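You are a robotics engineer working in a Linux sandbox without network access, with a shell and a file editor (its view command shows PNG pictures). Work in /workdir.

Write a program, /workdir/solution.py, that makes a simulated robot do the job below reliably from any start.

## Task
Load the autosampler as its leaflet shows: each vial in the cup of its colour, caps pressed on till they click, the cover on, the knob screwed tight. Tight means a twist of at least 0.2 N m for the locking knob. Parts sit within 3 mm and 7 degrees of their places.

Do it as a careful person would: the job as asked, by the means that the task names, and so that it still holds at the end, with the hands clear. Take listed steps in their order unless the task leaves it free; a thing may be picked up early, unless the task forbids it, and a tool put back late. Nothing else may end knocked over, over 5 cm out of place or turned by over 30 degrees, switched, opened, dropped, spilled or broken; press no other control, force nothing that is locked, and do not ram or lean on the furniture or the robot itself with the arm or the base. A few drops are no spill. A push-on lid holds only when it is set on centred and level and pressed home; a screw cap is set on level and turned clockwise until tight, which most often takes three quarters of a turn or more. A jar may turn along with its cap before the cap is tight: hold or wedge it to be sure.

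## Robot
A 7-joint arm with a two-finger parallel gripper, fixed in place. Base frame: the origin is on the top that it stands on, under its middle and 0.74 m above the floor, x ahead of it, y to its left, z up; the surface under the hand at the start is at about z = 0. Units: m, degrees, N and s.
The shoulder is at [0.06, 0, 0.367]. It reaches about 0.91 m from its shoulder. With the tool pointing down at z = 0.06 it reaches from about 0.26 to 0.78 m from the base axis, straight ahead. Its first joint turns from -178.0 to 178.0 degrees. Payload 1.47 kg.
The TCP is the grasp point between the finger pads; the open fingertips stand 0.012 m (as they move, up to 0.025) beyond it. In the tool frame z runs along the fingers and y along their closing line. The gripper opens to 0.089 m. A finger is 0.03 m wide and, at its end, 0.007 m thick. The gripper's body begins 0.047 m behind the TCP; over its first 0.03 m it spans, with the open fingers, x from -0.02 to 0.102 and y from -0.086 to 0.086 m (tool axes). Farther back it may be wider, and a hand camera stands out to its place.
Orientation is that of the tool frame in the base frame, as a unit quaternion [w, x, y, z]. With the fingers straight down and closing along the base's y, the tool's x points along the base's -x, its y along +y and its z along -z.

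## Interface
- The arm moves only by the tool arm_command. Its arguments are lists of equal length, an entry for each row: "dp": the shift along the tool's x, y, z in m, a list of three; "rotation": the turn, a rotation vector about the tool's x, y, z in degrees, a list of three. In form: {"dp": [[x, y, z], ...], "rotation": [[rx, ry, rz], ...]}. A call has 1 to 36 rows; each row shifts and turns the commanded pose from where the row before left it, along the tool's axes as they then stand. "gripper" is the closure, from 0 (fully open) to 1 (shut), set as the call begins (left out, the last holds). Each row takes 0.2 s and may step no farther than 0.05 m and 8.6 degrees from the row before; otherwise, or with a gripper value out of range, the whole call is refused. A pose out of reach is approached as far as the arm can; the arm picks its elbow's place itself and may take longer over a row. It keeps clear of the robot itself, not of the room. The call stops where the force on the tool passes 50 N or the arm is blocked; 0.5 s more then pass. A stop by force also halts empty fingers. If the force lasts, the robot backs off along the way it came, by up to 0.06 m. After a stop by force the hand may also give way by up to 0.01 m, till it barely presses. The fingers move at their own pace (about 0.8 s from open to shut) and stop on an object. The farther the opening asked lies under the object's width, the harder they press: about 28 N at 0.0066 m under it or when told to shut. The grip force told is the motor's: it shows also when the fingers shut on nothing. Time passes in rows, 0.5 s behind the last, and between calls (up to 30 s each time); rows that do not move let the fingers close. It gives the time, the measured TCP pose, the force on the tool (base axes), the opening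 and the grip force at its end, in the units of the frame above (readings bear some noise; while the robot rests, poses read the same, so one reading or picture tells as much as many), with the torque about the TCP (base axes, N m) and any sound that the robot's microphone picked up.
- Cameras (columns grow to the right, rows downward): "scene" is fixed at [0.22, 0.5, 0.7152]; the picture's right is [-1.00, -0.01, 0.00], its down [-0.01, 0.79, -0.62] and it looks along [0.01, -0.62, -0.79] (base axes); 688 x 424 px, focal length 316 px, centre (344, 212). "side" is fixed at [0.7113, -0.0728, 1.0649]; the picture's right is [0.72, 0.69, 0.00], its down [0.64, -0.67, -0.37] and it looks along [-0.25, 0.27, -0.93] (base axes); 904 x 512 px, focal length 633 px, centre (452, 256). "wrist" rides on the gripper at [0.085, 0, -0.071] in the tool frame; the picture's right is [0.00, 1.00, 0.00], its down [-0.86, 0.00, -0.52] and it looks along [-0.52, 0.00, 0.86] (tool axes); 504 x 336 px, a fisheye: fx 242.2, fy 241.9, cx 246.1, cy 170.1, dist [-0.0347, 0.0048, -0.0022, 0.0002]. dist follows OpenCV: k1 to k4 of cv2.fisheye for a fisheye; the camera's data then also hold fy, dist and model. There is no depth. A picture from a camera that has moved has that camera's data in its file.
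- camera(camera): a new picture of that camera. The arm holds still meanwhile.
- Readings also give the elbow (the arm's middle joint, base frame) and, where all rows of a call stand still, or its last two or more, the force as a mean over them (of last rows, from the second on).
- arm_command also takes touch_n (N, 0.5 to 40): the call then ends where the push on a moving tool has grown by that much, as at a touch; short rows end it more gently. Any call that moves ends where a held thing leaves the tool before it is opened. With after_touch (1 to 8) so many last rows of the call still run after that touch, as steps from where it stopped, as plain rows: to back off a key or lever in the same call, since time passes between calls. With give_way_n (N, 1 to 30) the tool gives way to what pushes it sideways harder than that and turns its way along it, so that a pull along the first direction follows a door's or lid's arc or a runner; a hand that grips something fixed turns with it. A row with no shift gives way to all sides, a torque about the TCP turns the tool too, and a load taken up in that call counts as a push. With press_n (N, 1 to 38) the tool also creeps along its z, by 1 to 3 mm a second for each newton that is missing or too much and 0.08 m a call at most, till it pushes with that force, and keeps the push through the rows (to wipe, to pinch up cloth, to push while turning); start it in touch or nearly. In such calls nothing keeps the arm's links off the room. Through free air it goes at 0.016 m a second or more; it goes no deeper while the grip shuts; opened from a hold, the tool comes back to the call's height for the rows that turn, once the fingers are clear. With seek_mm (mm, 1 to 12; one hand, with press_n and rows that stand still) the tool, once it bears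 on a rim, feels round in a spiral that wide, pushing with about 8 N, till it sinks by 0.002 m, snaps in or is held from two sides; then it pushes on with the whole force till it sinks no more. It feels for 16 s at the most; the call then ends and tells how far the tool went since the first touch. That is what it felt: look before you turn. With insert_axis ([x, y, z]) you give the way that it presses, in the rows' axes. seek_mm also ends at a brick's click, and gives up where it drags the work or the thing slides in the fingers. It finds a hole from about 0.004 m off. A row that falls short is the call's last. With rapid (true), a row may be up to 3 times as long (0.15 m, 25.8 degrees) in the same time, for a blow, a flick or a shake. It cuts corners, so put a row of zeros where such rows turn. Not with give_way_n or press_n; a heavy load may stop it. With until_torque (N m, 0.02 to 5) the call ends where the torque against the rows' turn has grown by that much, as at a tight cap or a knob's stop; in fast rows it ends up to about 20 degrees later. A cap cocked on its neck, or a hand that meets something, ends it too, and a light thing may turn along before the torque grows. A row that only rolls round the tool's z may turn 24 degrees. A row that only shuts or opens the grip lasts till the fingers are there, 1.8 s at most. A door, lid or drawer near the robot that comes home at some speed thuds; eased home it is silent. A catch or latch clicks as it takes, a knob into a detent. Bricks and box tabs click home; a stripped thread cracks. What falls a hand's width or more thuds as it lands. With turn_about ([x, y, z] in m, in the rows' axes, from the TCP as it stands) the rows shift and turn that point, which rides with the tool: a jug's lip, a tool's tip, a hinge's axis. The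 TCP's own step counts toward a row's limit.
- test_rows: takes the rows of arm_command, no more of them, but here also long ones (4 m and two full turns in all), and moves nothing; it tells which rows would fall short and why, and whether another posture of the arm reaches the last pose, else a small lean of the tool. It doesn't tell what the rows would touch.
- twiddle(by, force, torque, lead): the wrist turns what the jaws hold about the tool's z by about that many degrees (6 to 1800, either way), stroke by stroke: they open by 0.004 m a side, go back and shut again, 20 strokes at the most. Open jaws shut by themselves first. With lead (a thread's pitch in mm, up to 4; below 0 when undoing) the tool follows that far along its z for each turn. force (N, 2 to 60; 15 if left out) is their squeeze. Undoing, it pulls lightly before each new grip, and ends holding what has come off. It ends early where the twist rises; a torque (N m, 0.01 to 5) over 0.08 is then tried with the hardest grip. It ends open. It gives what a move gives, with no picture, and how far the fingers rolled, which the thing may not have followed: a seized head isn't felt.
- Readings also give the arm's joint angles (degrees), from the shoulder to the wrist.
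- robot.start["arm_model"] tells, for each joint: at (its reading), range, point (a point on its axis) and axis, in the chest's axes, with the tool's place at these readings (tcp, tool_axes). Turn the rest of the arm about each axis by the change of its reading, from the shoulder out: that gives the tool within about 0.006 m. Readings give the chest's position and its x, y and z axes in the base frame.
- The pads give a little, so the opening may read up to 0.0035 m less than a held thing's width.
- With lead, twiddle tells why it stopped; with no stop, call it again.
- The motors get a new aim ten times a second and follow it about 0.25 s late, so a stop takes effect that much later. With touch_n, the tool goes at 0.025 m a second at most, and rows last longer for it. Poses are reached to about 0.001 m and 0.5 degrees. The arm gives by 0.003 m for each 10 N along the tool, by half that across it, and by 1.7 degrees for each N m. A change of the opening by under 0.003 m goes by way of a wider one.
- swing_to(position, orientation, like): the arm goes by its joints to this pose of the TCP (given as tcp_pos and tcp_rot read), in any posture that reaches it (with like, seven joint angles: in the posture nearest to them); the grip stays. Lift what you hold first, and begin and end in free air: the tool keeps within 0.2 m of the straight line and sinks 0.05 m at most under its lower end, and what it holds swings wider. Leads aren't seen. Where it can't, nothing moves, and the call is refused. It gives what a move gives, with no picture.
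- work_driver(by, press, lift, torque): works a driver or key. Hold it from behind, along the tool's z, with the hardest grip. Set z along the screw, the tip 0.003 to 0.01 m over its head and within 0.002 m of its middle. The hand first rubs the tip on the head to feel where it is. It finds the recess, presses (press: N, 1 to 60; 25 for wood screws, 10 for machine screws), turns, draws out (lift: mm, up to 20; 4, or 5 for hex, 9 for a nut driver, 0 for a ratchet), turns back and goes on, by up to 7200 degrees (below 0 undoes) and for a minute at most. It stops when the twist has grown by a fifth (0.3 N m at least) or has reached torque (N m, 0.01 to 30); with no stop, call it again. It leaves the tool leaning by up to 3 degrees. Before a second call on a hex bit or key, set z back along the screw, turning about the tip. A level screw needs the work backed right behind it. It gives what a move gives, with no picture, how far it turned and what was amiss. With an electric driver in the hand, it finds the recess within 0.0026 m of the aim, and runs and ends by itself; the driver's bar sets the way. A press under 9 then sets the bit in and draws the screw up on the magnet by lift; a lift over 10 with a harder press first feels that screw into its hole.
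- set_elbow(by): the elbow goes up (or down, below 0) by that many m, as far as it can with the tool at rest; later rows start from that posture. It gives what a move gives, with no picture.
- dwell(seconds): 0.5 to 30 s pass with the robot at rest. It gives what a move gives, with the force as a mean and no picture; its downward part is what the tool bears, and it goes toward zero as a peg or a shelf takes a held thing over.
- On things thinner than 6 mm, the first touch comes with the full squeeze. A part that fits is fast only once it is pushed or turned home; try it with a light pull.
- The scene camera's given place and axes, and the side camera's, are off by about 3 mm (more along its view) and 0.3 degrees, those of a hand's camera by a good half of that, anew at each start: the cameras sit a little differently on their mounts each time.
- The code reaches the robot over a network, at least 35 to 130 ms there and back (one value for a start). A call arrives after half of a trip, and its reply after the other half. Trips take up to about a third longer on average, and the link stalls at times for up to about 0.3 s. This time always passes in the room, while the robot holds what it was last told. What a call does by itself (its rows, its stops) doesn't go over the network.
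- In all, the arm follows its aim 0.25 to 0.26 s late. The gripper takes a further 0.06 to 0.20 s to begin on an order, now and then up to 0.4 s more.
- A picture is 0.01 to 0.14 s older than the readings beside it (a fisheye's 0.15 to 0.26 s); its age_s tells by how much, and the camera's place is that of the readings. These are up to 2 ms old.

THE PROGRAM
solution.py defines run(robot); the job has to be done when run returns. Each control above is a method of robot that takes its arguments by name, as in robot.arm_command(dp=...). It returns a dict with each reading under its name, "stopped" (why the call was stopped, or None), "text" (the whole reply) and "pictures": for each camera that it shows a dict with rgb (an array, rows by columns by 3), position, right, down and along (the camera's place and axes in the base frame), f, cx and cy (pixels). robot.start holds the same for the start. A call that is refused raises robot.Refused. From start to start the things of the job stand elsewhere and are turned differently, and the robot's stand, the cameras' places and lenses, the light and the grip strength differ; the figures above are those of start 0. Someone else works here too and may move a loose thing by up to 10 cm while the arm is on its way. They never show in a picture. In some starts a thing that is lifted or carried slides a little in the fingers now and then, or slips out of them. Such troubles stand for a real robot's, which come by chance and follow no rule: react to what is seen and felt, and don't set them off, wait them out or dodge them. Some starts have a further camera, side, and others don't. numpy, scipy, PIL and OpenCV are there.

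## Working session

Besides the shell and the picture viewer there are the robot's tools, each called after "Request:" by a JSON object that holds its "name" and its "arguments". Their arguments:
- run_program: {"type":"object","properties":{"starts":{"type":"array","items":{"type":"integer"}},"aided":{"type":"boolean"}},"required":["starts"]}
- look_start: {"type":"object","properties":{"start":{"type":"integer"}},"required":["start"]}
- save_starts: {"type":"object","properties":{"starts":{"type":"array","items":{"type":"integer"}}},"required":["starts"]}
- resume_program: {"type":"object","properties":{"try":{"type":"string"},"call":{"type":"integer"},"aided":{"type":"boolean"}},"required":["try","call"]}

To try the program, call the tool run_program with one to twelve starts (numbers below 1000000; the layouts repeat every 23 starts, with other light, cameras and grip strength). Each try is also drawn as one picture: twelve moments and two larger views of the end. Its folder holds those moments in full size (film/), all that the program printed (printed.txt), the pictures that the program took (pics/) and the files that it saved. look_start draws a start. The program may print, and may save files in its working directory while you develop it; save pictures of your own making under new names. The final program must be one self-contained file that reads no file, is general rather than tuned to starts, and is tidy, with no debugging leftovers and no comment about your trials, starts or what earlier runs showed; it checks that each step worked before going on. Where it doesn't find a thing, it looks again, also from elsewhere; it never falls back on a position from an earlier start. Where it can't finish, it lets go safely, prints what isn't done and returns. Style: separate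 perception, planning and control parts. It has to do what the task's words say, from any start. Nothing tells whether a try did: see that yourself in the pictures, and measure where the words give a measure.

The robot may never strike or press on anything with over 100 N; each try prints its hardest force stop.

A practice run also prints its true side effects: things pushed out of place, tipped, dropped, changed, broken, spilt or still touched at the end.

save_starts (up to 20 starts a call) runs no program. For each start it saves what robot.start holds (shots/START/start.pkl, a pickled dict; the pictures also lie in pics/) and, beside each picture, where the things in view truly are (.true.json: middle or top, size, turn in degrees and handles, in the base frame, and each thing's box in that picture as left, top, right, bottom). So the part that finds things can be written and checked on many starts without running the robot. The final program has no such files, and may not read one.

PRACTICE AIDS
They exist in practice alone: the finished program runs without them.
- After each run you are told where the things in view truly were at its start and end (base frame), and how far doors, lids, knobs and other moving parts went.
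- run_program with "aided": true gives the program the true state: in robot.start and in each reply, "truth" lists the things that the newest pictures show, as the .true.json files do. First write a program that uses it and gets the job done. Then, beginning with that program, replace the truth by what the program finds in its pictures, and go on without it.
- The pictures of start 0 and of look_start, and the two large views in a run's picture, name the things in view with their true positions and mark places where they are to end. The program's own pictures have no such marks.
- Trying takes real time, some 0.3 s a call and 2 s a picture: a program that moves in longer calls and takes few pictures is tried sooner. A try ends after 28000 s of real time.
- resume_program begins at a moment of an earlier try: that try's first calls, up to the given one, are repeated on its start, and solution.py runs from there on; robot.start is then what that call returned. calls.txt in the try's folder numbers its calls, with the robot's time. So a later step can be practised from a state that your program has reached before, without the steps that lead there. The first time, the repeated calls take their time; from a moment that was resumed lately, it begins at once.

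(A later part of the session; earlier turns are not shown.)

Request:
{"name": "run_program", "arguments": {"starts": [400,401,402,403,404,405,406,407,408,409,410,411]}}

```text
start 400: the program ran to its end; ended at 1339 s after 518 calls; force stops 0; side effects: none; picture: runs/047_start400/film.png
truly, at the start (base frame, m): vial carousel middle [0.4, 0.655, 0.039], turned -90.0 degrees; blank vial middle [0.235, 0.482, 0.032], turned 164.0 degrees; standard vial middle [0.277, 0.687, 0.032], turned -90.0 degrees; autosampler vial middle [0.376, 0.77, 0.032], turned 164.0 degrees; autosampler vial middle [0.133, 0.522, 0.026], turned 180.0 degrees; autosampler vial middle [0.109, 0.381, 0.026], turned -114.0 degrees; autosampler vial middle [0.062, 0.629, 0.026], turned -25.0 degrees; autosampler vial middle [0.258, 0.409, 0.032], turned -72.0 degrees; standard vial middle [0.29, 0.612, 0.032], turned -102.0 degrees; carousel cover middle [0.4, 0.255, 0.015], turned -90.0 degrees; snap cap middle [0.408, 0.139, 0.012], turned -88.0 degrees; snap cap middle [0.196, 0.401, 0.012], turned 114.0 degrees; snap cap middle [0.481, 0.039, 0.006], turned 118.0 degrees; snap cap middle [0.108, 0.302, 0.006], turned 144.0 degrees; snap cap middle [0.262, 0.209, 0.012], turned 158.0 degrees; snap cap middle [0.199, 0.169, 0.012], turned 132.0 degrees
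truly, at the end (base frame, m): vial carousel middle [0.375, 0.45, 0.081], turned -90.0 degrees; blank vial middle [0.315, 0.45, 0.082], turned 150.0 degrees; standard vial middle [0.333, 0.493, 0.082], turned -59.0 degrees; autosampler vial middle [0.375, 0.391, 0.082], turned 149.0 degrees; autosampler vial middle [0.418, 0.409, 0.082], turned 113.0 degrees; autosampler vial middle [0.435, 0.451, 0.082], turned -140.0 degrees; autosampler vial middle [0.418, 0.493, 0.082], turned -48.0 degrees; autosampler vial middle [0.375, 0.51, 0.082], turned -12.0 degrees; standard vial middle [0.333, 0.408, 0.082], turned -101.0 degrees; carousel cover middle [0.375, 0.451, 0.123], turned -90.0 degrees; snap cap middle [0.315, 0.45, 0.106], turned -49.0 degrees; snap cap middle [0.333, 0.408, 0.106], turned 132.0 degrees; snap cap middle [0.375, 0.51, 0.106], turned -90.0 degrees; snap cap middle [0.435, 0.451, 0.106], turned 115.0 degrees; snap cap middle [0.418, 0.409, 0.106], turned 158.0 degrees; snap cap middle [0.418, 0.493, 0.106], turned -176.0 degrees
blue cap at cup 3: the fingers did not close on it
blue cap at cup 7: it slipped out of the fingers
red cap at cup 8: it has slid in the fingers
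red cap at cup 8: it is not where it was
The autosampler is loaded.

start 401: the program ran to its end; ended at 889 s after 363 calls; force stops 0; side effects: none; picture: runs/047_start401/film.png
truly, at the start (base frame, m): vial carousel middle [0.245, 0.4, 0.039], turned 0.0 degrees; blank vial middle [0.129, 0.374, 0.032], turned 114.0 degrees; standard vial middle [0.367, 0.214, 0.032], turned 91.0 degrees; autosampler vial middle [0.32, 0.286, 0.032], turned -125.0 degrees; autosampler vial middle [0.47, 0.264, 0.032], turned -1.0 degrees; autosampler vial middle [0.282, 0.215, 0.032], turned -114.0 degrees; autosampler vial middle [0.428, 0.231, 0.032], turned -46.0 degrees; autosampler vial middle [0.338, 0.098, 0.026], turned -30.0 degrees; standard vial middle [0.214, 0.195, 0.032], turned -143.0 degrees; carousel cover middle [0.645, 0.4, 0.015], turned 0.0 degrees; snap cap middle [0.64, 0.291, 0.012], turned 150.0 degrees; snap cap middle [0.597, 0.066, 0.006], turned -3.0 degrees; snap cap middle [0.492, 0.222, 0.012], turned 24.0 degrees; snap cap middle [0.611, 0.148, 0.006], turned 179.0 degrees; snap cap middle [0.755, 0.263, 0.012], turned -96.0 degrees; snap cap middle [0.437, 0.131, 0.006], turned 114.0 degrees
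truly, at the end (base frame, m): vial carousel middle [0.45, 0.375, 0.081], turned 0.0 degrees; blank vial middle [0.45, 0.315, 0.082], turned 69.0 degrees; standard vial middle [0.493, 0.333, 0.082], turned 63.0 degrees; autosampler vial middle [0.51, 0.376, 0.082], turned -134.0 degrees; autosampler vial middle [0.492, 0.418, 0.082], turned 126.0 degrees; autosampler vial middle [0.45, 0.436, 0.082], turned -106.0 degrees; autosampler vial middle [0.408, 0.418, 0.082], turned -61.0 degrees; autosampler vial middle [0.391, 0.376, 0.082], turned -8.0 degrees; standard vial middle [0.407, 0.333, 0.082], turned -173.0 degrees; carousel cover middle [0.45, 0.376, 0.123], turned 0.0 degrees; snap cap middle [0.45, 0.315, 0.106], turned 119.0 degrees; snap cap middle [0.407, 0.333, 0.106], turned 4.0 degrees; snap cap middle [0.51, 0.376, 0.106], turned 29.0 degrees; snap cap middle [0.408, 0.418, 0.106], turned 156.0 degrees; snap cap middle [0.391, 0.376, 0.106], turned -74.0 degrees; snap cap middle [0.45, 0.436, 0.106], turned 145.0 degrees
The autosampler is loaded.

start 402: the program ran to its end; ended at 1058 s after 431 calls; force stops 0; side effects: none; picture: runs/047_start402/film.png
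truly, at the start (base frame, m): vial carousel middle [0.746, 0.18, 0.039], turned -135.0 degrees; blank vial middle [0.513, 0.211, 0.032], turned 68.0 degrees; standard vial middle [0.594, 0.266, 0.032], turned -29.0 degrees; autosampler vial middle [0.635, 0.246, 0.032], turned 102.0 degrees; autosampler vial middle [0.538, 0.379, 0.026], turned -46.0 degrees; autosampler vial middle [0.558, 0.436, 0.026], turned 71.0 degrees; autosampler vial middle [0.455, 0.329, 0.026], turned 179.0 degrees; autosampler vial middle [0.547, 0.23, 0.032], turned -134.0 degrees; standard vial middle [0.443, 0.248, 0.026], turned 169.0 degrees; carousel cover middle [0.463, -0.103, 0.015], turned -135.0 degrees; snap cap middle [0.494, 0.151, 0.012], turned 119.0 degrees; snap cap middle [0.385, 0.111, 0.012], turned -39.0 degrees; snap cap middle [0.433, 0.076, 0.012], turned 120.0 degrees; snap cap middle [0.337, 0.147, 0.006], turned 104.0 degrees; snap cap middle [0.535, 0.177, 0.012], turned -133.0 degrees; snap cap middle [0.233, -0.228, 0.006], turned 180.0 degrees
truly, at the end (base frame, m): vial carousel middle [0.584, 0.053, 0.081], turned -135.0 degrees; blank vial middle [0.541, 0.096, 0.082], turned 55.0 degrees; standard vial middle [0.524, 0.053, 0.082], turned -52.0 degrees; autosampler vial middle [0.541, 0.011, 0.082], turned 86.0 degrees; autosampler vial middle [0.583, -0.006, 0.082], turned -109.0 degrees; autosampler vial middle [0.626, 0.01, 0.082], turned 33.0 degrees; autosampler vial middle [0.644, 0.053, 0.082], turned 134.0 degrees; autosampler vial middle [0.626, 0.095, 0.082], turned -142.0 degrees; standard vial middle [0.584, 0.113, 0.082], turned -168.0 degrees; carousel cover middle [0.583, 0.053, 0.123], turned -135.0 degrees; snap cap middle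 [0.541, 0.096, 0.106], turned 37.0 degrees; snap cap middle [0.524, 0.053, 0.106], turned -77.0 degrees; snap cap middle [0.583, -0.006, 0.106], turned 167.0 degrees; snap cap middle [0.644, 0.053, 0.106], turned 67.0 degrees; snap cap middle [0.541, 0.011, 0.106], turned -103.0 degrees; snap cap middle [0.626, 0.095, 0.106], turned -121.0 degrees
red cap at cup 2: it slipped out of the fingers
cover: it slipped out of the fingers
The autosampler is loaded.

start 403: the program ran to its end; ended at 1022 s after 417 calls; force stops 0; side effects: none; picture: runs/047_start403/film.png
truly, at the start (base frame, m): vial carousel middle [0.693, 0.136, 0.039], turned 49.0 degrees; blank vial middle [0.457, 0.092, 0.032], turned 47.0 degrees; standard vial middle [0.382, 0.287, 0.026], turned -69.0 degrees; autosampler vial middle [0.313, 0.191, 0.026], turned -20.0 degrees; autosampler vial middle [0.55, 0.116, 0.032], turned -20.0 degrees; autosampler vial middle [0.438, 0.13, 0.032], turned -22.0 degrees; autosampler vial middle [0.576, 0.245, 0.032], turned -58.0 degrees; autosampler vial middle [0.371, 0.2, 0.026], turned -64.0 degrees; standard vial middle [0.554, 0.394, 0.026], turned -21.0 degrees; carousel cover middle [0.392, -0.173, 0.015], turned -135.0 degrees; snap cap middle [0.321, -0.287, 0.012], turned -10.0 degrees; snap cap middle [0.388, 0.093, 0.012], turned 115.0 degrees; snap cap middle [0.363, 0.055, 0.012], turned -68.0 degrees; snap cap middle [0.267, -0.018, 0.012], turned 148.0 degrees; snap cap middle [0.325, -0.379, 0.006], turned 28.0 degrees; snap cap middle [0.273, 0.133, 0.006], turned -117.0 degrees
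truly, at the end (base frame, m): vial carousel middle [0.513, -0.018, 0.081], turned -136.0 degrees; blank vial middle [0.471, 0.024, 0.082], turned 78.0 degrees; standard vial middle [0.452, -0.018, 0.082], turned -122.0 degrees; autosampler vial middle [0.47, -0.06, 0.082], turned -51.0 degrees; autosampler vial middle [0.512, -0.078, 0.082], turned -65.0 degrees; autosampler vial middle [0.555, -0.062, 0.082], turned -53.0 degrees; autosampler vial middle [0.573, -0.019, 0.082], turned -89.0 degrees; autosampler vial middle [0.555, 0.023, 0.082], turned -87.0 degrees; standard vial middle [0.514, 0.042, 0.082], turned -7.0 degrees; carousel cover middle [0.513, -0.018, 0.123], turned -135.0 degrees; snap cap middle [0.471, 0.024, 0.106], turned 125.0 degrees; snap cap middle [0.452, -0.018, 0.106], turned 62.0 degrees; snap cap middle [0.47, -0.06, 0.106], turned -99.0 degrees; snap cap middle [0.512, -0.078, 0.106], turned 157.0 degrees; snap cap middle [0.573, -0.019, 0.106], turned 71.0 degrees; snap cap middle [0.555, 0.023, 0.106], turned -140.0 degrees
blue cap at cup 5: the fingers did not close on it
orange knob: the fingers did not close on it
The autosampler is loaded.

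start 404: the program ran to its end; ended at 994 s after 408 calls; force stops 0; side effects: none; picture: runs/047_start404/film.png
truly, at the start (base frame, m): vial carousel middle [0.746, 0.251, 0.039], turned -135.0 degrees; blank vial middle [0.42, 0.47, 0.026], turned -169.0 degrees; standard vial middle [0.494, 0.25, 0.032], turned 130.0 degrees; autosampler vial middle [0.783, 0.37, 0.032], turned 178.0 degrees; autosampler vial middle [0.448, 0.199, 0.032], turned 6.0 degrees; autosampler vial middle [0.379, 0.158, 0.032], turned -137.0 degrees; autosampler vial middle [0.438, 0.365, 0.026], turned 10.0 degrees; autosampler vial middle [0.732, 0.389, 0.032], turned 138.0 degrees; standard vial middle [0.536, 0.464, 0.026], turned -73.0 degrees; carousel cover middle [0.463, -0.032, 0.015], turned -135.0 degrees; snap cap middle [0.263, 0.038, 0.012], turned -120.0 degrees; snap cap middle [0.556, 0.27, 0.012], turned -18.0 degrees; snap cap middle [0.514, 0.292, 0.012], turned 83.0 degrees; snap cap middle [0.279, -0.154, 0.006], turned 81.0 degrees; snap cap middle [0.183, 0.218, 0.006], turned 132.0 degrees; snap cap middle [0.255, 0.236, 0.006], turned -99.0 degrees
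truly, at the end (base frame, m): vial carousel middle [0.584, 0.124, 0.081], turned -135.0 degrees; blank vial middle [0.541, 0.166, 0.082], turned 155.0 degrees; standard vial middle [0.524, 0.123, 0.082], turned 115.0 degrees; autosampler vial middle [0.542, 0.081, 0.082], turned 171.0 degrees; autosampler vial middle [0.584, 0.063, 0.082], turned -54.0 degrees; autosampler vial middle [0.626, 0.082, 0.082], turned -160.0 degrees; autosampler vial middle [0.643, 0.124, 0.082], turned -19.0 degrees; autosampler vial middle [0.626, 0.166, 0.082], turned 130.0 degrees; standard vial middle [0.584, 0.184, 0.082], turned -65.0 degrees; carousel cover middle [0.583, 0.124, 0.123], turned -135.0 degrees; snap cap middle [0.541, 0.166, 0.106], turned -93.0 degrees; snap cap middle [0.524, 0.123, 0.106], turned 37.0 degrees; snap cap middle [0.542, 0.081, 0.106], turned 113.0 degrees; snap cap middle [0.626, 0.166, 0.106], turned 134.0 degrees; snap cap middle [0.643, 0.124, 0.106], turned 125.0 degrees; snap cap middle [0.626, 0.082, 0.106], turned -144.0 degrees
cover: the fingers did not close on it
The autosampler is loaded.

start 405: the program ran to its end; ended at 986 s after 390 calls; force stops 0; side effects: none; picture: runs/047_start405/film.png
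truly, at the start (base frame, m): vial carousel middle [0.264, 0.349, 0.039], turned -84.0 degrees; blank vial middle [0.134, 0.329, 0.032], turned -114.0 degrees; standard vial middle [0.357, 0.152, 0.032], turned 136.0 degrees; autosampler vial middle [0.266, 0.011, 0.026], turned 43.0 degrees; autosampler vial middle [0.449, 0.111, 0.026], turned 84.0 degrees; autosampler vial middle [0.361, 0.018, 0.026], turned -17.0 degrees; autosampler vial middle [0.461, 0.067, 0.026], turned 127.0 degrees; autosampler vial middle [0.596, 0.09, 0.026], turned -73.0 degrees; standard vial middle [0.493, 0.142, 0.032], turned -70.0 degrees; carousel cover middle [0.645, 0.35, 0.015], turned 0.0 degrees; snap cap middle [0.661, 0.21, 0.012], turned 36.0 degrees; snap cap middle [0.783, 0.386, 0.012], turned -76.0 degrees; snap cap middle [0.536, 0.182, 0.012], turned 40.0 degrees; snap cap middle [0.586, 0.157, 0.012], turned 69.0 degrees; snap cap middle [0.417, 0.17, 0.012], turned -180.0 degrees; snap cap middle [0.783, 0.196, 0.012], turned -139.0 degrees
truly, at the end (base frame, m): vial carousel middle [0.45, 0.325, 0.081], turned 0.0 degrees; blank vial middle [0.451, 0.266, 0.082], turned -153.0 degrees; standard vial middle [0.409, 0.283, 0.082], turned 127.0 degrees; autosampler vial middle [0.51, 0.325, 0.082], turned 81.0 degrees; autosampler vial middle [0.493, 0.368, 0.082], turned 53.0 degrees; autosampler vial middle [0.451, 0.385, 0.082], turned 43.0 degrees; autosampler vial middle [0.408, 0.367, 0.082], turned 135.0 degrees; autosampler vial middle [0.391, 0.325, 0.082], turned -35.0 degrees; standard vial middle [0.493, 0.283, 0.082], turned -78.0 degrees; carousel cover middle [0.45, 0.326, 0.123], turned 0.0 degrees; snap cap middle [0.451, 0.266, 0.106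], turned 50.0 degrees; snap cap middle [0.409, 0.283, 0.106], turned -100.0 degrees; snap cap middle [0.493, 0.368, 0.106], turned 54.0 degrees; snap cap middle [0.451, 0.385, 0.106], turned 112.0 degrees; snap cap middle [0.51, 0.325, 0.106], turned -165.0 degrees; snap cap middle [0.408, 0.367, 0.106], turned -115.0 degrees
The autosampler is loaded.

start 406: the program ran to its end; ended at 1023 s after 415 calls; force stops 0; side effects: none; picture: runs/047_start406/film.png
truly, at the start (base frame, m): vial carousel middle [0.705, -0.25, 0.039], turned 180.0 degrees; blank vial middle [0.577, -0.113, 0.032], turned -167.0 degrees; standard vial middle [0.609, -0.052, 0.032], turned 176.0 degrees; autosampler vial middle [0.517, -0.093, 0.032], turned 141.0 degrees; autosampler vial middle [0.6, 0.018, 0.026], turned 125.0 degrees; autosampler vial middle [0.429, -0.082, 0.032], turned -34.0 degrees; autosampler vial middle [0.779, -0.066, 0.032], turned 89.0 degrees; autosampler vial middle [0.719, 0.011, 0.026], turned -132.0 degrees; standard vial middle [0.812, -0.222, 0.032], turned 17.0 degrees; carousel cover middle [0.305, -0.25, 0.015], turned 180.0 degrees; snap cap middle [0.368, 0.086, 0.006], turned -75.0 degrees; snap cap middle [0.107, -0.157, 0.006], turned 79.0 degrees; snap cap middle [0.679, -0.065, 0.012], turned -60.0 degrees; snap cap middle [0.264, -0.136, 0.012], turned -105.0 degrees; snap cap middle [0.308, 0.031, 0.006], turned 153.0 degrees; snap cap middle [0.05, -0.187, 0.006], turned 20.0 degrees
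truly, at the end (base frame, m): vial carousel middle [0.5, -0.225, 0.081], turned 180.0 degrees; blank vial middle [0.5, -0.165, 0.082], turned -122.0 degrees; standard vial middle [0.458, -0.183, 0.082], turned 161.0 degrees; autosampler vial middle [0.441, -0.225, 0.082], turned 87.0 degrees; autosampler vial middle [0.457, -0.267, 0.082], turned 131.0 degrees; autosampler vial middle [0.499, -0.285, 0.082], turned -46.0 degrees; autosampler vial middle [0.542, -0.268, 0.082], turned 65.0 degrees; autosampler vial middle [0.561, -0.225, 0.082], turned -154.0 degrees; standard vial middle [0.543, -0.183, 0.082], turned 41.0 degrees; carousel cover middle [0.5, -0.224, 0.123], turned -180.0 degrees; snap cap middle [0.5, -0.165, 0.106], turned -113.0 degrees; snap cap middle [0.543, -0.183, 0.106], turned 140.0 degrees; snap cap middle [0.457, -0.267, 0.106], turned -90.0 degrees; snap cap middle [0.499, -0.285, 0.106], turned -106.0 degrees; snap cap middle [0.542, -0.268, 0.106], turned 145.0 degrees; snap cap middle [0.561, -0.225, 0.106], turned 41.0 degrees
The autosampler is loaded.

start 407: the program ran to its end; ended at 1000 s after 405 calls; force stops 0; side effects: none; picture: runs/047_start407/film.png
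truly, at the start (base frame, m): vial carousel middle [0.735, 0.242, 0.039], turned -132.0 degrees; blank vial middle [0.446, 0.192, 0.032], turned 62.0 degrees; standard vial middle [0.459, 0.356, 0.026], turned 111.0 degrees; autosampler vial middle [0.659, 0.329, 0.032], turned 79.0 degrees; autosampler vial middle [0.388, 0.306, 0.026], turned 177.0 degrees; autosampler vial middle [0.509, 0.448, 0.026], turned -141.0 degrees; autosampler vial middle [0.635, 0.298, 0.032], turned 141.0 degrees; autosampler vial middle [0.466, 0.41, 0.026], turned -43.0 degrees; standard vial middle [0.622, 0.505, 0.026], turned 41.0 degrees; carousel cover middle [0.463, -0.032, 0.015], turned -135.0 degrees; snap cap middle [0.311, -0.171, 0.006], turned -11.0 degrees; snap cap middle [0.531, 0.291, 0.012], turned 54.0 degrees; snap cap middle [0.413, 0.266, 0.006], turned 44.0 degrees; snap cap middle [0.302, 0.088, 0.012], turned 7.0 degrees; snap cap middle [0.269, -0.031, 0.012], turned 41.0 degrees; snap cap middle [0.496, 0.22, 0.012], turned 150.0 degrees
truly, at the end (base frame, m): vial carousel middle [0.584, 0.124, 0.081], turned -135.0 degrees; blank vial middle [0.541, 0.166, 0.082], turned 40.0 degrees; standard vial middle [0.524, 0.124, 0.082], turned 88.0 degrees; autosampler vial middle [0.541, 0.082, 0.082], turned 56.0 degrees; autosampler vial middle [0.583, 0.064, 0.082], turned 157.0 degrees; autosampler vial middle [0.626, 0.082, 0.082], turned -179.0 degrees; autosampler vial middle [0.644, 0.123, 0.082], turned 127.0 degrees; autosampler vial middle [0.626, 0.166, 0.082], turned -73.0 degrees; standard vial middle [0.584, 0.184, 0.082], turned 26.0 degrees; carousel cover middle [0.584, 0.124, 0.123], turned -135.0 degrees; snap cap middle [0.541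, 0.166, 0.106], turned 42.0 degrees; snap cap middle [0.524, 0.124, 0.106], turned 46.0 degrees; snap cap middle [0.583, 0.064, 0.106], turned 88.0 degrees; snap cap middle [0.626, 0.082, 0.106], turned 51.0 degrees; snap cap middle [0.626, 0.166, 0.106], turned 41.0 degrees; snap cap middle [0.541, 0.082, 0.106], turned 66.0 degrees
The autosampler is loaded.

start 408: the program ran to its end; ended at 1177 s after 471 calls; force stops 0; side effects: none; picture: runs/047_start408/film.png
truly, at the start (base frame, m): vial carousel middle [0.746, 0.18, 0.039], turned -135.0 degrees; blank vial middle [0.803, 0.281, 0.032], turned 170.0 degrees; standard vial middle [0.609, 0.199, 0.032], turned 118.0 degrees; autosampler vial middle [0.615, 0.296, 0.032], turned 176.0 degrees; autosampler vial middle [0.45, 0.119, 0.032], turned -41.0 degrees; autosampler vial middle [0.344, 0.175, 0.026], turned 142.0 degrees; autosampler vial middle [0.41, 0.246, 0.026], turned -92.0 degrees; autosampler vial middle [0.76, 0.314, 0.032], turned 69.0 degrees; standard vial middle [0.57, 0.396, 0.026], turned -20.0 degrees; carousel cover middle [0.463, -0.103, 0.015], turned -135.0 degrees; snap cap middle [0.274, -0.171, 0.006], turned -173.0 degrees; snap cap middle [0.378, -0.179, 0.012], turned -61.0 degrees; snap cap middle [0.212, -0.156, 0.006], turned 77.0 degrees; snap cap middle [0.342, 0.035, 0.012], turned 0.0 degrees; snap cap middle [0.381, 0.163, 0.006], turned 141.0 degrees; snap cap middle [0.489, 0.217, 0.012], turned -178.0 degrees
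truly, at the end (base frame, m): vial carousel middle [0.583, 0.052, 0.081], turned -135.0 degrees; blank vial middle [0.54, 0.094, 0.082], turned 157.0 degrees; standard vial middle [0.523, 0.053, 0.082], turned 92.0 degrees; autosampler vial middle [0.54, 0.01, 0.082], turned 159.0 degrees; autosampler vial middle [0.583, -0.008, 0.082], turned -94.0 degrees; autosampler vial middle [0.626, 0.01, 0.082], turned 111.0 degrees; autosampler vial middle [0.643, 0.053, 0.082], turned -129.0 degrees; autosampler vial middle [0.625, 0.095, 0.082], turned 46.0 degrees; standard vial middle [0.583, 0.112, 0.082], turned -4.0 degrees; carousel cover middle [0.584, 0.052, 0.123], turned -135.0 degrees; snap cap middle [0.54, 0.094, 0.106], turned 157.0 degrees; snap cap middle [0.583, 0.112, 0.106], turned -8.0 degrees; snap cap middle [0.643, 0.053, 0.106], turned 115.0 degrees; snap cap middle [0.626, 0.01, 0.106], turned -8.0 degrees; snap cap middle [0.583, -0.008, 0.106], turned -173.0 degrees; snap cap middle [0.625, 0.095, 0.106], turned -99.0 degrees
blue cap at cup 4: it has slid in the fingers
blue cap at cup 4: it is not where it was
orange knob: it has slid in the fingers
The autosampler is loaded.

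start 409: the program ran to its end; ended at 943 s after 386 calls; force stops 0; side effects: none; picture: runs/047_start409/film.png
truly, at the start (base frame, m): vial carousel middle [0.746, 0.18, 0.039], turned -135.0 degrees; blank vial middle [0.56, 0.194, 0.032], turned 120.0 degrees; standard vial middle [0.682, 0.369, 0.032], turned -116.0 degrees; autosampler vial middle [0.451, 0.352, 0.026], turned -90.0 degrees; autosampler vial middle [0.59, 0.3, 0.032], turned -73.0 degrees; autosampler vial middle [0.496, 0.218, 0.032], turned 67.0 degrees; autosampler vial middle [0.79, 0.312, 0.032], turned 24.0 degrees; autosampler vial middle [0.56, 0.395, 0.026], turned -87.0 degrees; standard vial middle [0.529, 0.167, 0.032], turned 14.0 degrees; carousel cover middle [0.463, -0.103, 0.015], turned -135.0 degrees; snap cap middle [0.463, 0.172, 0.012], turned 173.0 degrees; snap cap middle [0.419, 0.14, 0.012], turned 17.0 degrees; snap cap middle [0.418, 0.255, 0.006], turned 11.0 degrees; snap cap middle [0.205, -0.121, 0.006], turned 170.0 degrees; snap cap middle [0.46, 0.101, 0.012], turned -9.0 degrees; snap cap middle [0.375, 0.071, 0.012], turned 72.0 degrees
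truly, at the end (base frame, m): vial carousel middle [0.583, 0.053, 0.081], turned -135.0 degrees; blank vial middle [0.541, 0.096, 0.082], turned 107.0 degrees; standard vial middle [0.584, 0.113, 0.082], turned -101.0 degrees; autosampler vial middle [0.541, 0.011, 0.082], turned -127.0 degrees; autosampler vial middle [0.584, -0.007, 0.082], turned -141.0 degrees; autosampler vial middle [0.626, 0.01, 0.082], turned 36.0 degrees; autosampler vial middle [0.644, 0.053, 0.082], turned 10.0 degrees; autosampler vial middle [0.626, 0.095, 0.082], turned -116.0 degrees; standard vial middle [0.524, 0.053, 0.082], turned -15.0 degrees; carousel cover middle [0.584, 0.052, 0.123], turned -135.0 degrees; snap cap middle [0.541, 0.096, 0.106], turned -159.0 degrees; snap cap middle [0.524, 0.053, 0.106], turned 54.0 degrees; snap cap middle [0.644, 0.053, 0.106], turned -34.0 degrees; snap cap middle [0.626, 0.095, 0.106], turned -94.0 degrees; snap cap middle [0.541, 0.011, 0.106], turned -135.0 degrees; snap cap middle [0.626, 0.01, 0.106], turned 57.0 degrees
blue cap at cup 7: the fingers did not close on it
The autosampler is loaded.

start 410: the program ran to its end; ended at 1046 s after 439 calls; force stops 0; side effects: none; picture: runs/047_start410/film.png
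truly, at the start (base frame, m): vial carousel middle [0.675, 0.109, 0.039], turned -135.0 degrees; blank vial middle [0.509, 0.322, 0.026], turned 48.0 degrees; standard vial middle [0.64, 0.23, 0.032], turned 31.0 degrees; autosampler vial middle [0.372, 0.254, 0.026], turned 117.0 degrees; autosampler vial middle [0.431, 0.128, 0.032], turned 74.0 degrees; autosampler vial middle [0.419, 0.209, 0.026], turned 138.0 degrees; autosampler vial middle [0.607, 0.293, 0.032], turned -16.0 degrees; autosampler vial middle [0.467, 0.105, 0.032], turned -46.0 degrees; standard vial middle [0.498, 0.188, 0.032], turned 54.0 degrees; carousel cover middle [0.392, -0.173, 0.015], turned -135.0 degrees; snap cap middle [0.309, -0.104, 0.012], turned -9.0 degrees; snap cap middle [0.385, 0.098, 0.012], turned 54.0 degrees; snap cap middle [0.348, 0.174, 0.006], turned -107.0 degrees; snap cap middle [0.098, -0.187, 0.006], turned 1.0 degrees; snap cap middle [0.344, 0.001, 0.012], turned -50.0 degrees; snap cap middle [0.376, 0.037, 0.012], turned -67.0 degrees
truly, at the end (base frame, m): vial carousel middle [0.513, -0.018, 0.081], turned -135.0 degrees; blank vial middle [0.471, 0.025, 0.082], turned 10.0 degrees; standard vial middle [0.514, 0.042, 0.082], turned 38.0 degrees; autosampler vial middle [0.471, -0.06, 0.082], turned 79.0 degrees; autosampler vial middle [0.513, -0.078, 0.082], turned 44.0 degrees; autosampler vial middle [0.555, -0.061, 0.082], turned 100.0 degrees; autosampler vial middle [0.574, -0.018, 0.082], turned -54.0 degrees; autosampler vial middle [0.556, 0.025, 0.082], turned -17.0 degrees; standard vial middle [0.453, -0.017, 0.082], turned 24.0 degrees; carousel cover middle [0.513, -0.018, 0.123], turned -136.0 degrees; snap cap middle [0.471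, 0.025, 0.106], turned 13.0 degrees; snap cap middle [0.453, -0.017, 0.106], turned 106.0 degrees; snap cap middle [0.555, -0.061, 0.106], turned -144.0 degrees; snap cap middle [0.556, 0.025, 0.106], turned 140.0 degrees; snap cap middle [0.513, -0.078, 0.106], turned -87.0 degrees; snap cap middle [0.471, -0.06, 0.106], turned -82.0 degrees
blue cap at cup 7: the fingers did not close on it
blue cap at cup 7: it slipped out of the fingers
The autosampler is loaded.

start 411: the program ran to its end; ended at 549 s after 149 calls; force stops 0; side effects: none; picture: runs/047_start411/film.png
truly, at the start (base frame, m): vial carousel middle [0.655, -0.4, 0.039], turned 180.0 degrees; blank vial middle [0.396, -0.242, 0.032], turned -116.0 degrees; standard vial middle [0.671, -0.065, 0.026], turned -86.0 degrees; autosampler vial middle [0.537, -0.202, 0.032], turned -172.0 degrees; autosampler vial middle [0.614, -0.158, 0.026], turned 173.0 degrees; autosampler vial middle [0.745, -0.264, 0.032], turned -104.0 degrees; autosampler vial middle [0.491, -0.137, 0.026], turned -60.0 degrees; autosampler vial middle [0.644, -0.235, 0.032], turned -98.0 degrees; standard vial middle [0.486, -0.237, 0.032], turned -4.0 degrees; carousel cover middle [0.255, -0.4, 0.015], turned -180.0 degrees; snap cap middle [0.341, -0.201, 0.012], turned 130.0 degrees; snap cap middle [0.448, -0.198, 0.012], turned 99.0 degrees; snap cap middle [0.042, -0.236, 0.006], turned -20.0 degrees; snap cap middle [0.4, -0.129, 0.006], turned -85.0 degrees; snap cap middle [0.071, -0.497, 0.006], turned 2.0 degrees; snap cap middle [0.275, -0.064, 0.006], turned 21.0 degrees
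truly, at the end (base frame, m): vial carousel middle [0.451, -0.374, 0.127], turned 178.0 degrees; blank vial middle [0.396, -0.242, 0.032], turned -116.0 degrees; standard vial middle [0.671, -0.065, 0.026], turned -86.0 degrees; autosampler vial middle [0.537, -0.202, 0.032], turned -172.0 degrees; autosampler vial middle [0.614, -0.158, 0.026], turned 173.0 degrees; autosampler vial middle [0.745, -0.264, 0.032], turned -104.0 degrees; autosampler vial middle [0.491, -0.137, 0.026], turned -60.0 degrees; autosampler vial middle [0.644, -0.235, 0.032], turned -98.0 degrees; standard vial middle [0.486, -0.237, 0.032], turned -4.0 degrees; carousel cover middle [0.255, -0.4, 0.015], turned -180.0 degrees; snap cap middle [0.341, -0.201, 0.012], turned 130.0 degrees; snap cap middle [0.448, -0.198, 0.012], turned 99.0 degrees; snap cap middle [0.042, -0.236, 0.006], turned -20.0 degrees; snap cap middle [0.4, -0.129, 0.006], turned -85.0 degrees; snap cap middle [0.071, -0.497, 0.006], turned 2.0 degrees; snap cap middle [0.275, -0.064, 0.006], turned 21.0 degrees
carousel: it did not stay in its place
Stopped: it is nowhere to be seen. Not done: carousel, white vial at cup 1, brown vial at cup 2, yellow vial at cup 3, green vial at cup 4, purple vial at cup 5, orange vial at cup 6, teal vial at cup 7, brown vial at cup 8, white cap at cup 1, red cap at cup 2, blue cap at cup 3, blue cap at cup 4, blue cap at cup 5, blue cap at cup 6, blue cap at cup 7, red cap at cup 8, cover, orange knob
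```

```bash
cd /workdir; cmp solution.py old/final_047.py && echo same; sed -n 36,62p runs/047_start411/calls.txt; ls runs/047_start411 runs/047_start411/pics | head -70 | tr '\n' ' '; cat tmp/pic.py; awk '/^SLOT carousel/{f=1} /^SLOT white vial/{f=0} f' runs/042_start319/log.txt | cut -c1-210
```

```text
same
36 116.5 s set_elbow
37 122.6 s arm_command
38 122.7 s camera
39 124.8 s arm_command
40 128.1 s arm_command
41 129.3 s arm_command
42 130.7 s arm_command
43 130.9 s camera
44 137.6 s arm_command
45 137.7 s camera
46 139.7 s arm_command
47 145.1 s arm_command
48 146.2 s arm_command
49 166.3 s arm_command
50 168.3 s arm_command
51 170.8 s arm_command
52 170.9 s camera
53 176.3 s arm_command
54 176.5 s camera
55 181.6 s arm_command
56 181.8 s camera
57 187.4 s arm_command
58 187.5 s camera
59 191.7 s arm_command
60 191.8 s camera
61 195.9 s arm_command
62 196.1 s camera
runs/047_start411: calls.txt film film.png pics printed.txt solution.py  runs/047_start411/pics: 000_scene.json 000_scene.png 000_side.json 000_side.png 000_wrist.json 000_wrist.png 004_wrist.json 004_wrist.png 006_wrist.json 006_wrist.png 009_wrist.json 009_wrist.png 012_wrist.json 012_wrist.png 015_wrist.json 015_wrist.png 018_wrist.json 018_wrist.png 021_wrist.json 021_wrist.png 024_wrist.json 024_wrist.png 026_wrist.json 026_wrist.png 029_wrist.json 029_wrist.png 031_wrist.json 031_wrist.png 034_wrist.json 034_wrist.png 036_wrist.json 036_wrist.png 039_wrist.json 039_wrist.png 041_wrist.json 041_wrist.png 046_wrist.json 046_wrist.png 052_wrist.json 052_wrist.png 058_wrist.json 058_wrist.png 061_wrist.json 061_wrist.png 070_wrist.json 070_wrist.png 073_wrist.json 073_wrist.png 075_wrist.json 075_wrist.png 078_wrist.json 078_wrist.png 080_wrist.json 080_wrist.png 082_wrist.json 082_wrist.png 083_wrist.json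 083_wrist.png 086_wrist.json 086_wrist.png 088_wrist.json # pic.py out scale cols RUN:n[,n..][:x,y,z,half] ...   (picture numbers as in log.txt)
exec(open('/workdir/dev/devutil.py').read())
ims=[];labs=[]; sc=float(sys.argv[1]); cols=int(sys.argv[2])
for a in sys.argv[3:]:
    p=a.split(':'); d='runs/'+p[0]
    f=[x for x in sorted(glob.glob(d+'/pics/*wrist.png')) if not x.endswith('000_wrist.png')]
    n=len(open(d+'/views.jsonl').readlines()); f=f[-n:]
    for k in p[1].split(','):
        im=cv2.imread(f[int(k)-1])
        if len(p)>2: x0,y0,x1,y1=map(int,p[2].split(',')); im=im[y0:y1,x0:x1]
        im=cv2.resize(im,None,fx=sc,fy=sc,interpolation=cv2.INTER_CUBIC); cv2.putText(im,p[0][4:].replace('start','s')+':'+k,(2,12),0,0.45,(0,255,255),1); ims.append(im)
while len(ims)%cols: ims.append(ims[0]*0)
cv2.imwrite('tmp/m1.png',np.vstack([np.hstack(ims[k:k+cols]) for k in range(0,len(ims),cols)]))
SLOT carousel
  #35 106.8 arm_c n1 {'gripper': 0.446} -> [  74.5 -408.9  241.8] r-58 t-0.1 F [-0.  -0.1  0.1]  g48.7/0 q3=-42 
  #36 107.6 set_e n0 {'by': 0.2} -> [  74.5 -408.9  241.8] r-58 t-0.1 F [ 0.8 -0.7 -0.1]  g48.7/0 q3=-42 {'out of reach, approached as far as the arm can': 'row 1'}
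  #37 113.7 arm_c n27  -> [ 645.  -398.9  134. ] r12 t7.6 F [ 0.2 -0.1  0. ]  g48.7/0 q3=-3 
  #38 picture 17 rerr [ 0.2 -0.9 -0. ] pose-aim [ 0.  -0.1 -0.4]
hover carousel was [ 655.4 -401.2    6. ] d [-0.2 -0.1  0. ] rot [0. 0. 0.] score 0.81
  #39 115.8 arm_c n7  -> [ 649.7 -398.   110.7] r11 t7.6 F [-0.3  0.1  0. ]  g48.7/0 q3=-3 
  #40 119.0 arm_c n13 {'touch_n': 4.0} -> [ 655.1 -400.7   66.2] r11 t7.4 F [-0.1  0.1 -0.1]  g48.7/0 q3=-3 
  #41 120.3 arm_c n1 {'gripper': 1.0} -> [ 655.2 -400.6   66.2] r12 t7.3 F [ 0.   0.4 -0. ] Tz-0.04 g31.4/28 q3=-3 
  #42 picture 18 rerr [ 0.2 -1.1  0.3] pose-aim [0.2 0.  0.3]
picked carousel was [ 655.2 -401.2    6. ] d [-0.3  0.1 -0. ] rot [ 0.  -0.   0.1] score 0.75
  #43 127.1 arm_c n29  -> [ 450.6 -377.   214. ] r22 t7.1 F [ 0.2 -0.1 -2.5] Tz0.03 g31.4/28 q3=-7 
  #44 picture 19 rerr [ 0.5 -1.   0. ] pose-aim [ 0.4 -0.2  0. ]
held carousel was [-8.1  0.1 59.9] d [ 0.   0.  -0.2] rot [-0.  -0.3  0. ] score 0.67
  before 0.67
  #45 129.3 arm_c n4  -> [ 450.8 -375.8  207.6] r22 t7.6 F [ 0.   0.1 -2.1] Tz-0.04 g31.4/28 q3=-6 
  #46 134.7 arm_c n36 {'touch_n': 3.0} -> [ 451. -376.  155.] r22 t7.6 F [-0.9  0.  -2.8] Tz0.02 g31.4/28 q3=-5 {'stopped in row 24': "the force on the tool changed by as much as was asked; the commanded pose n
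  #47 135.8 arm_c n22 {'touch_n': 6.0} -> [ 451.6 -376.4  154.9] r22 t7.7 F [-0.4  0.4 -2.6] Tz0.01 g31.4/28 q3=-5 {'stopped in row 3': "the force on the tool changed by as much as was asked; the commanded pose
  #48 141.8 arm_c n3 {'press_n': 8.0, 'seek_mm': 4.0} -> [ 450.  -375.4  108.2] r22 t9.2 F [-1.   0.8  1. ] Tz0.01 g31.4/28 q3=-3 {'the tool went since the first touch': [-0.0014, 0.0012, -0.0453], 'stopped in 
  #49 143.0 arm_c n1 {'gripper': 0.525} -> [ 450.4 -375.9  108.3] r22 t9.2 F [ 0.3  0.  -0.4]  g42.0/0 q3=-3 
  #50 145.3 arm_c n9  -> [ 450.2 -375.4  153.9] r22 t9.2 F [ 0.2 -0.3  0. ]  g42.0/0 q3=-4 
  #51 picture 20 rerr [ 0.2 -1.   0. ] pose-aim [-0.2  0.   0.2]
seated carousel was [ 449.9 -375.9   48. ] d [ 0.4 -0.4  0. ] rot [0.  0.  0.6] score 0.72
  #52 150.8 arm_c n23  -> [ 450.1 -404.4  207. ] r-43 t-19.8 F [-0.1 -0.1 -0.2]  g42.0/0 q3=-15 
  #53 picture 21 rerr [-0.1 -0.8 -0.4] pose-aim [-0.4  0.  -0.3]
  #54 155.9 arm_c n22  -> [ 410.4 -376.   202.2] r48 t10.1 F [-0.2  0.2  0.3]  g42.0/0 q3=-3 
  #55 picture 22 rerr [ 0.3 -1.2  0.1] pose-aim [ 0.1 -0.2  0.1]
carousel carousel was [ 449.9 -375.9   48. ] d [ 0.7 -0.3  0. ] rot [0.  0.  0.6] score 0.74
```

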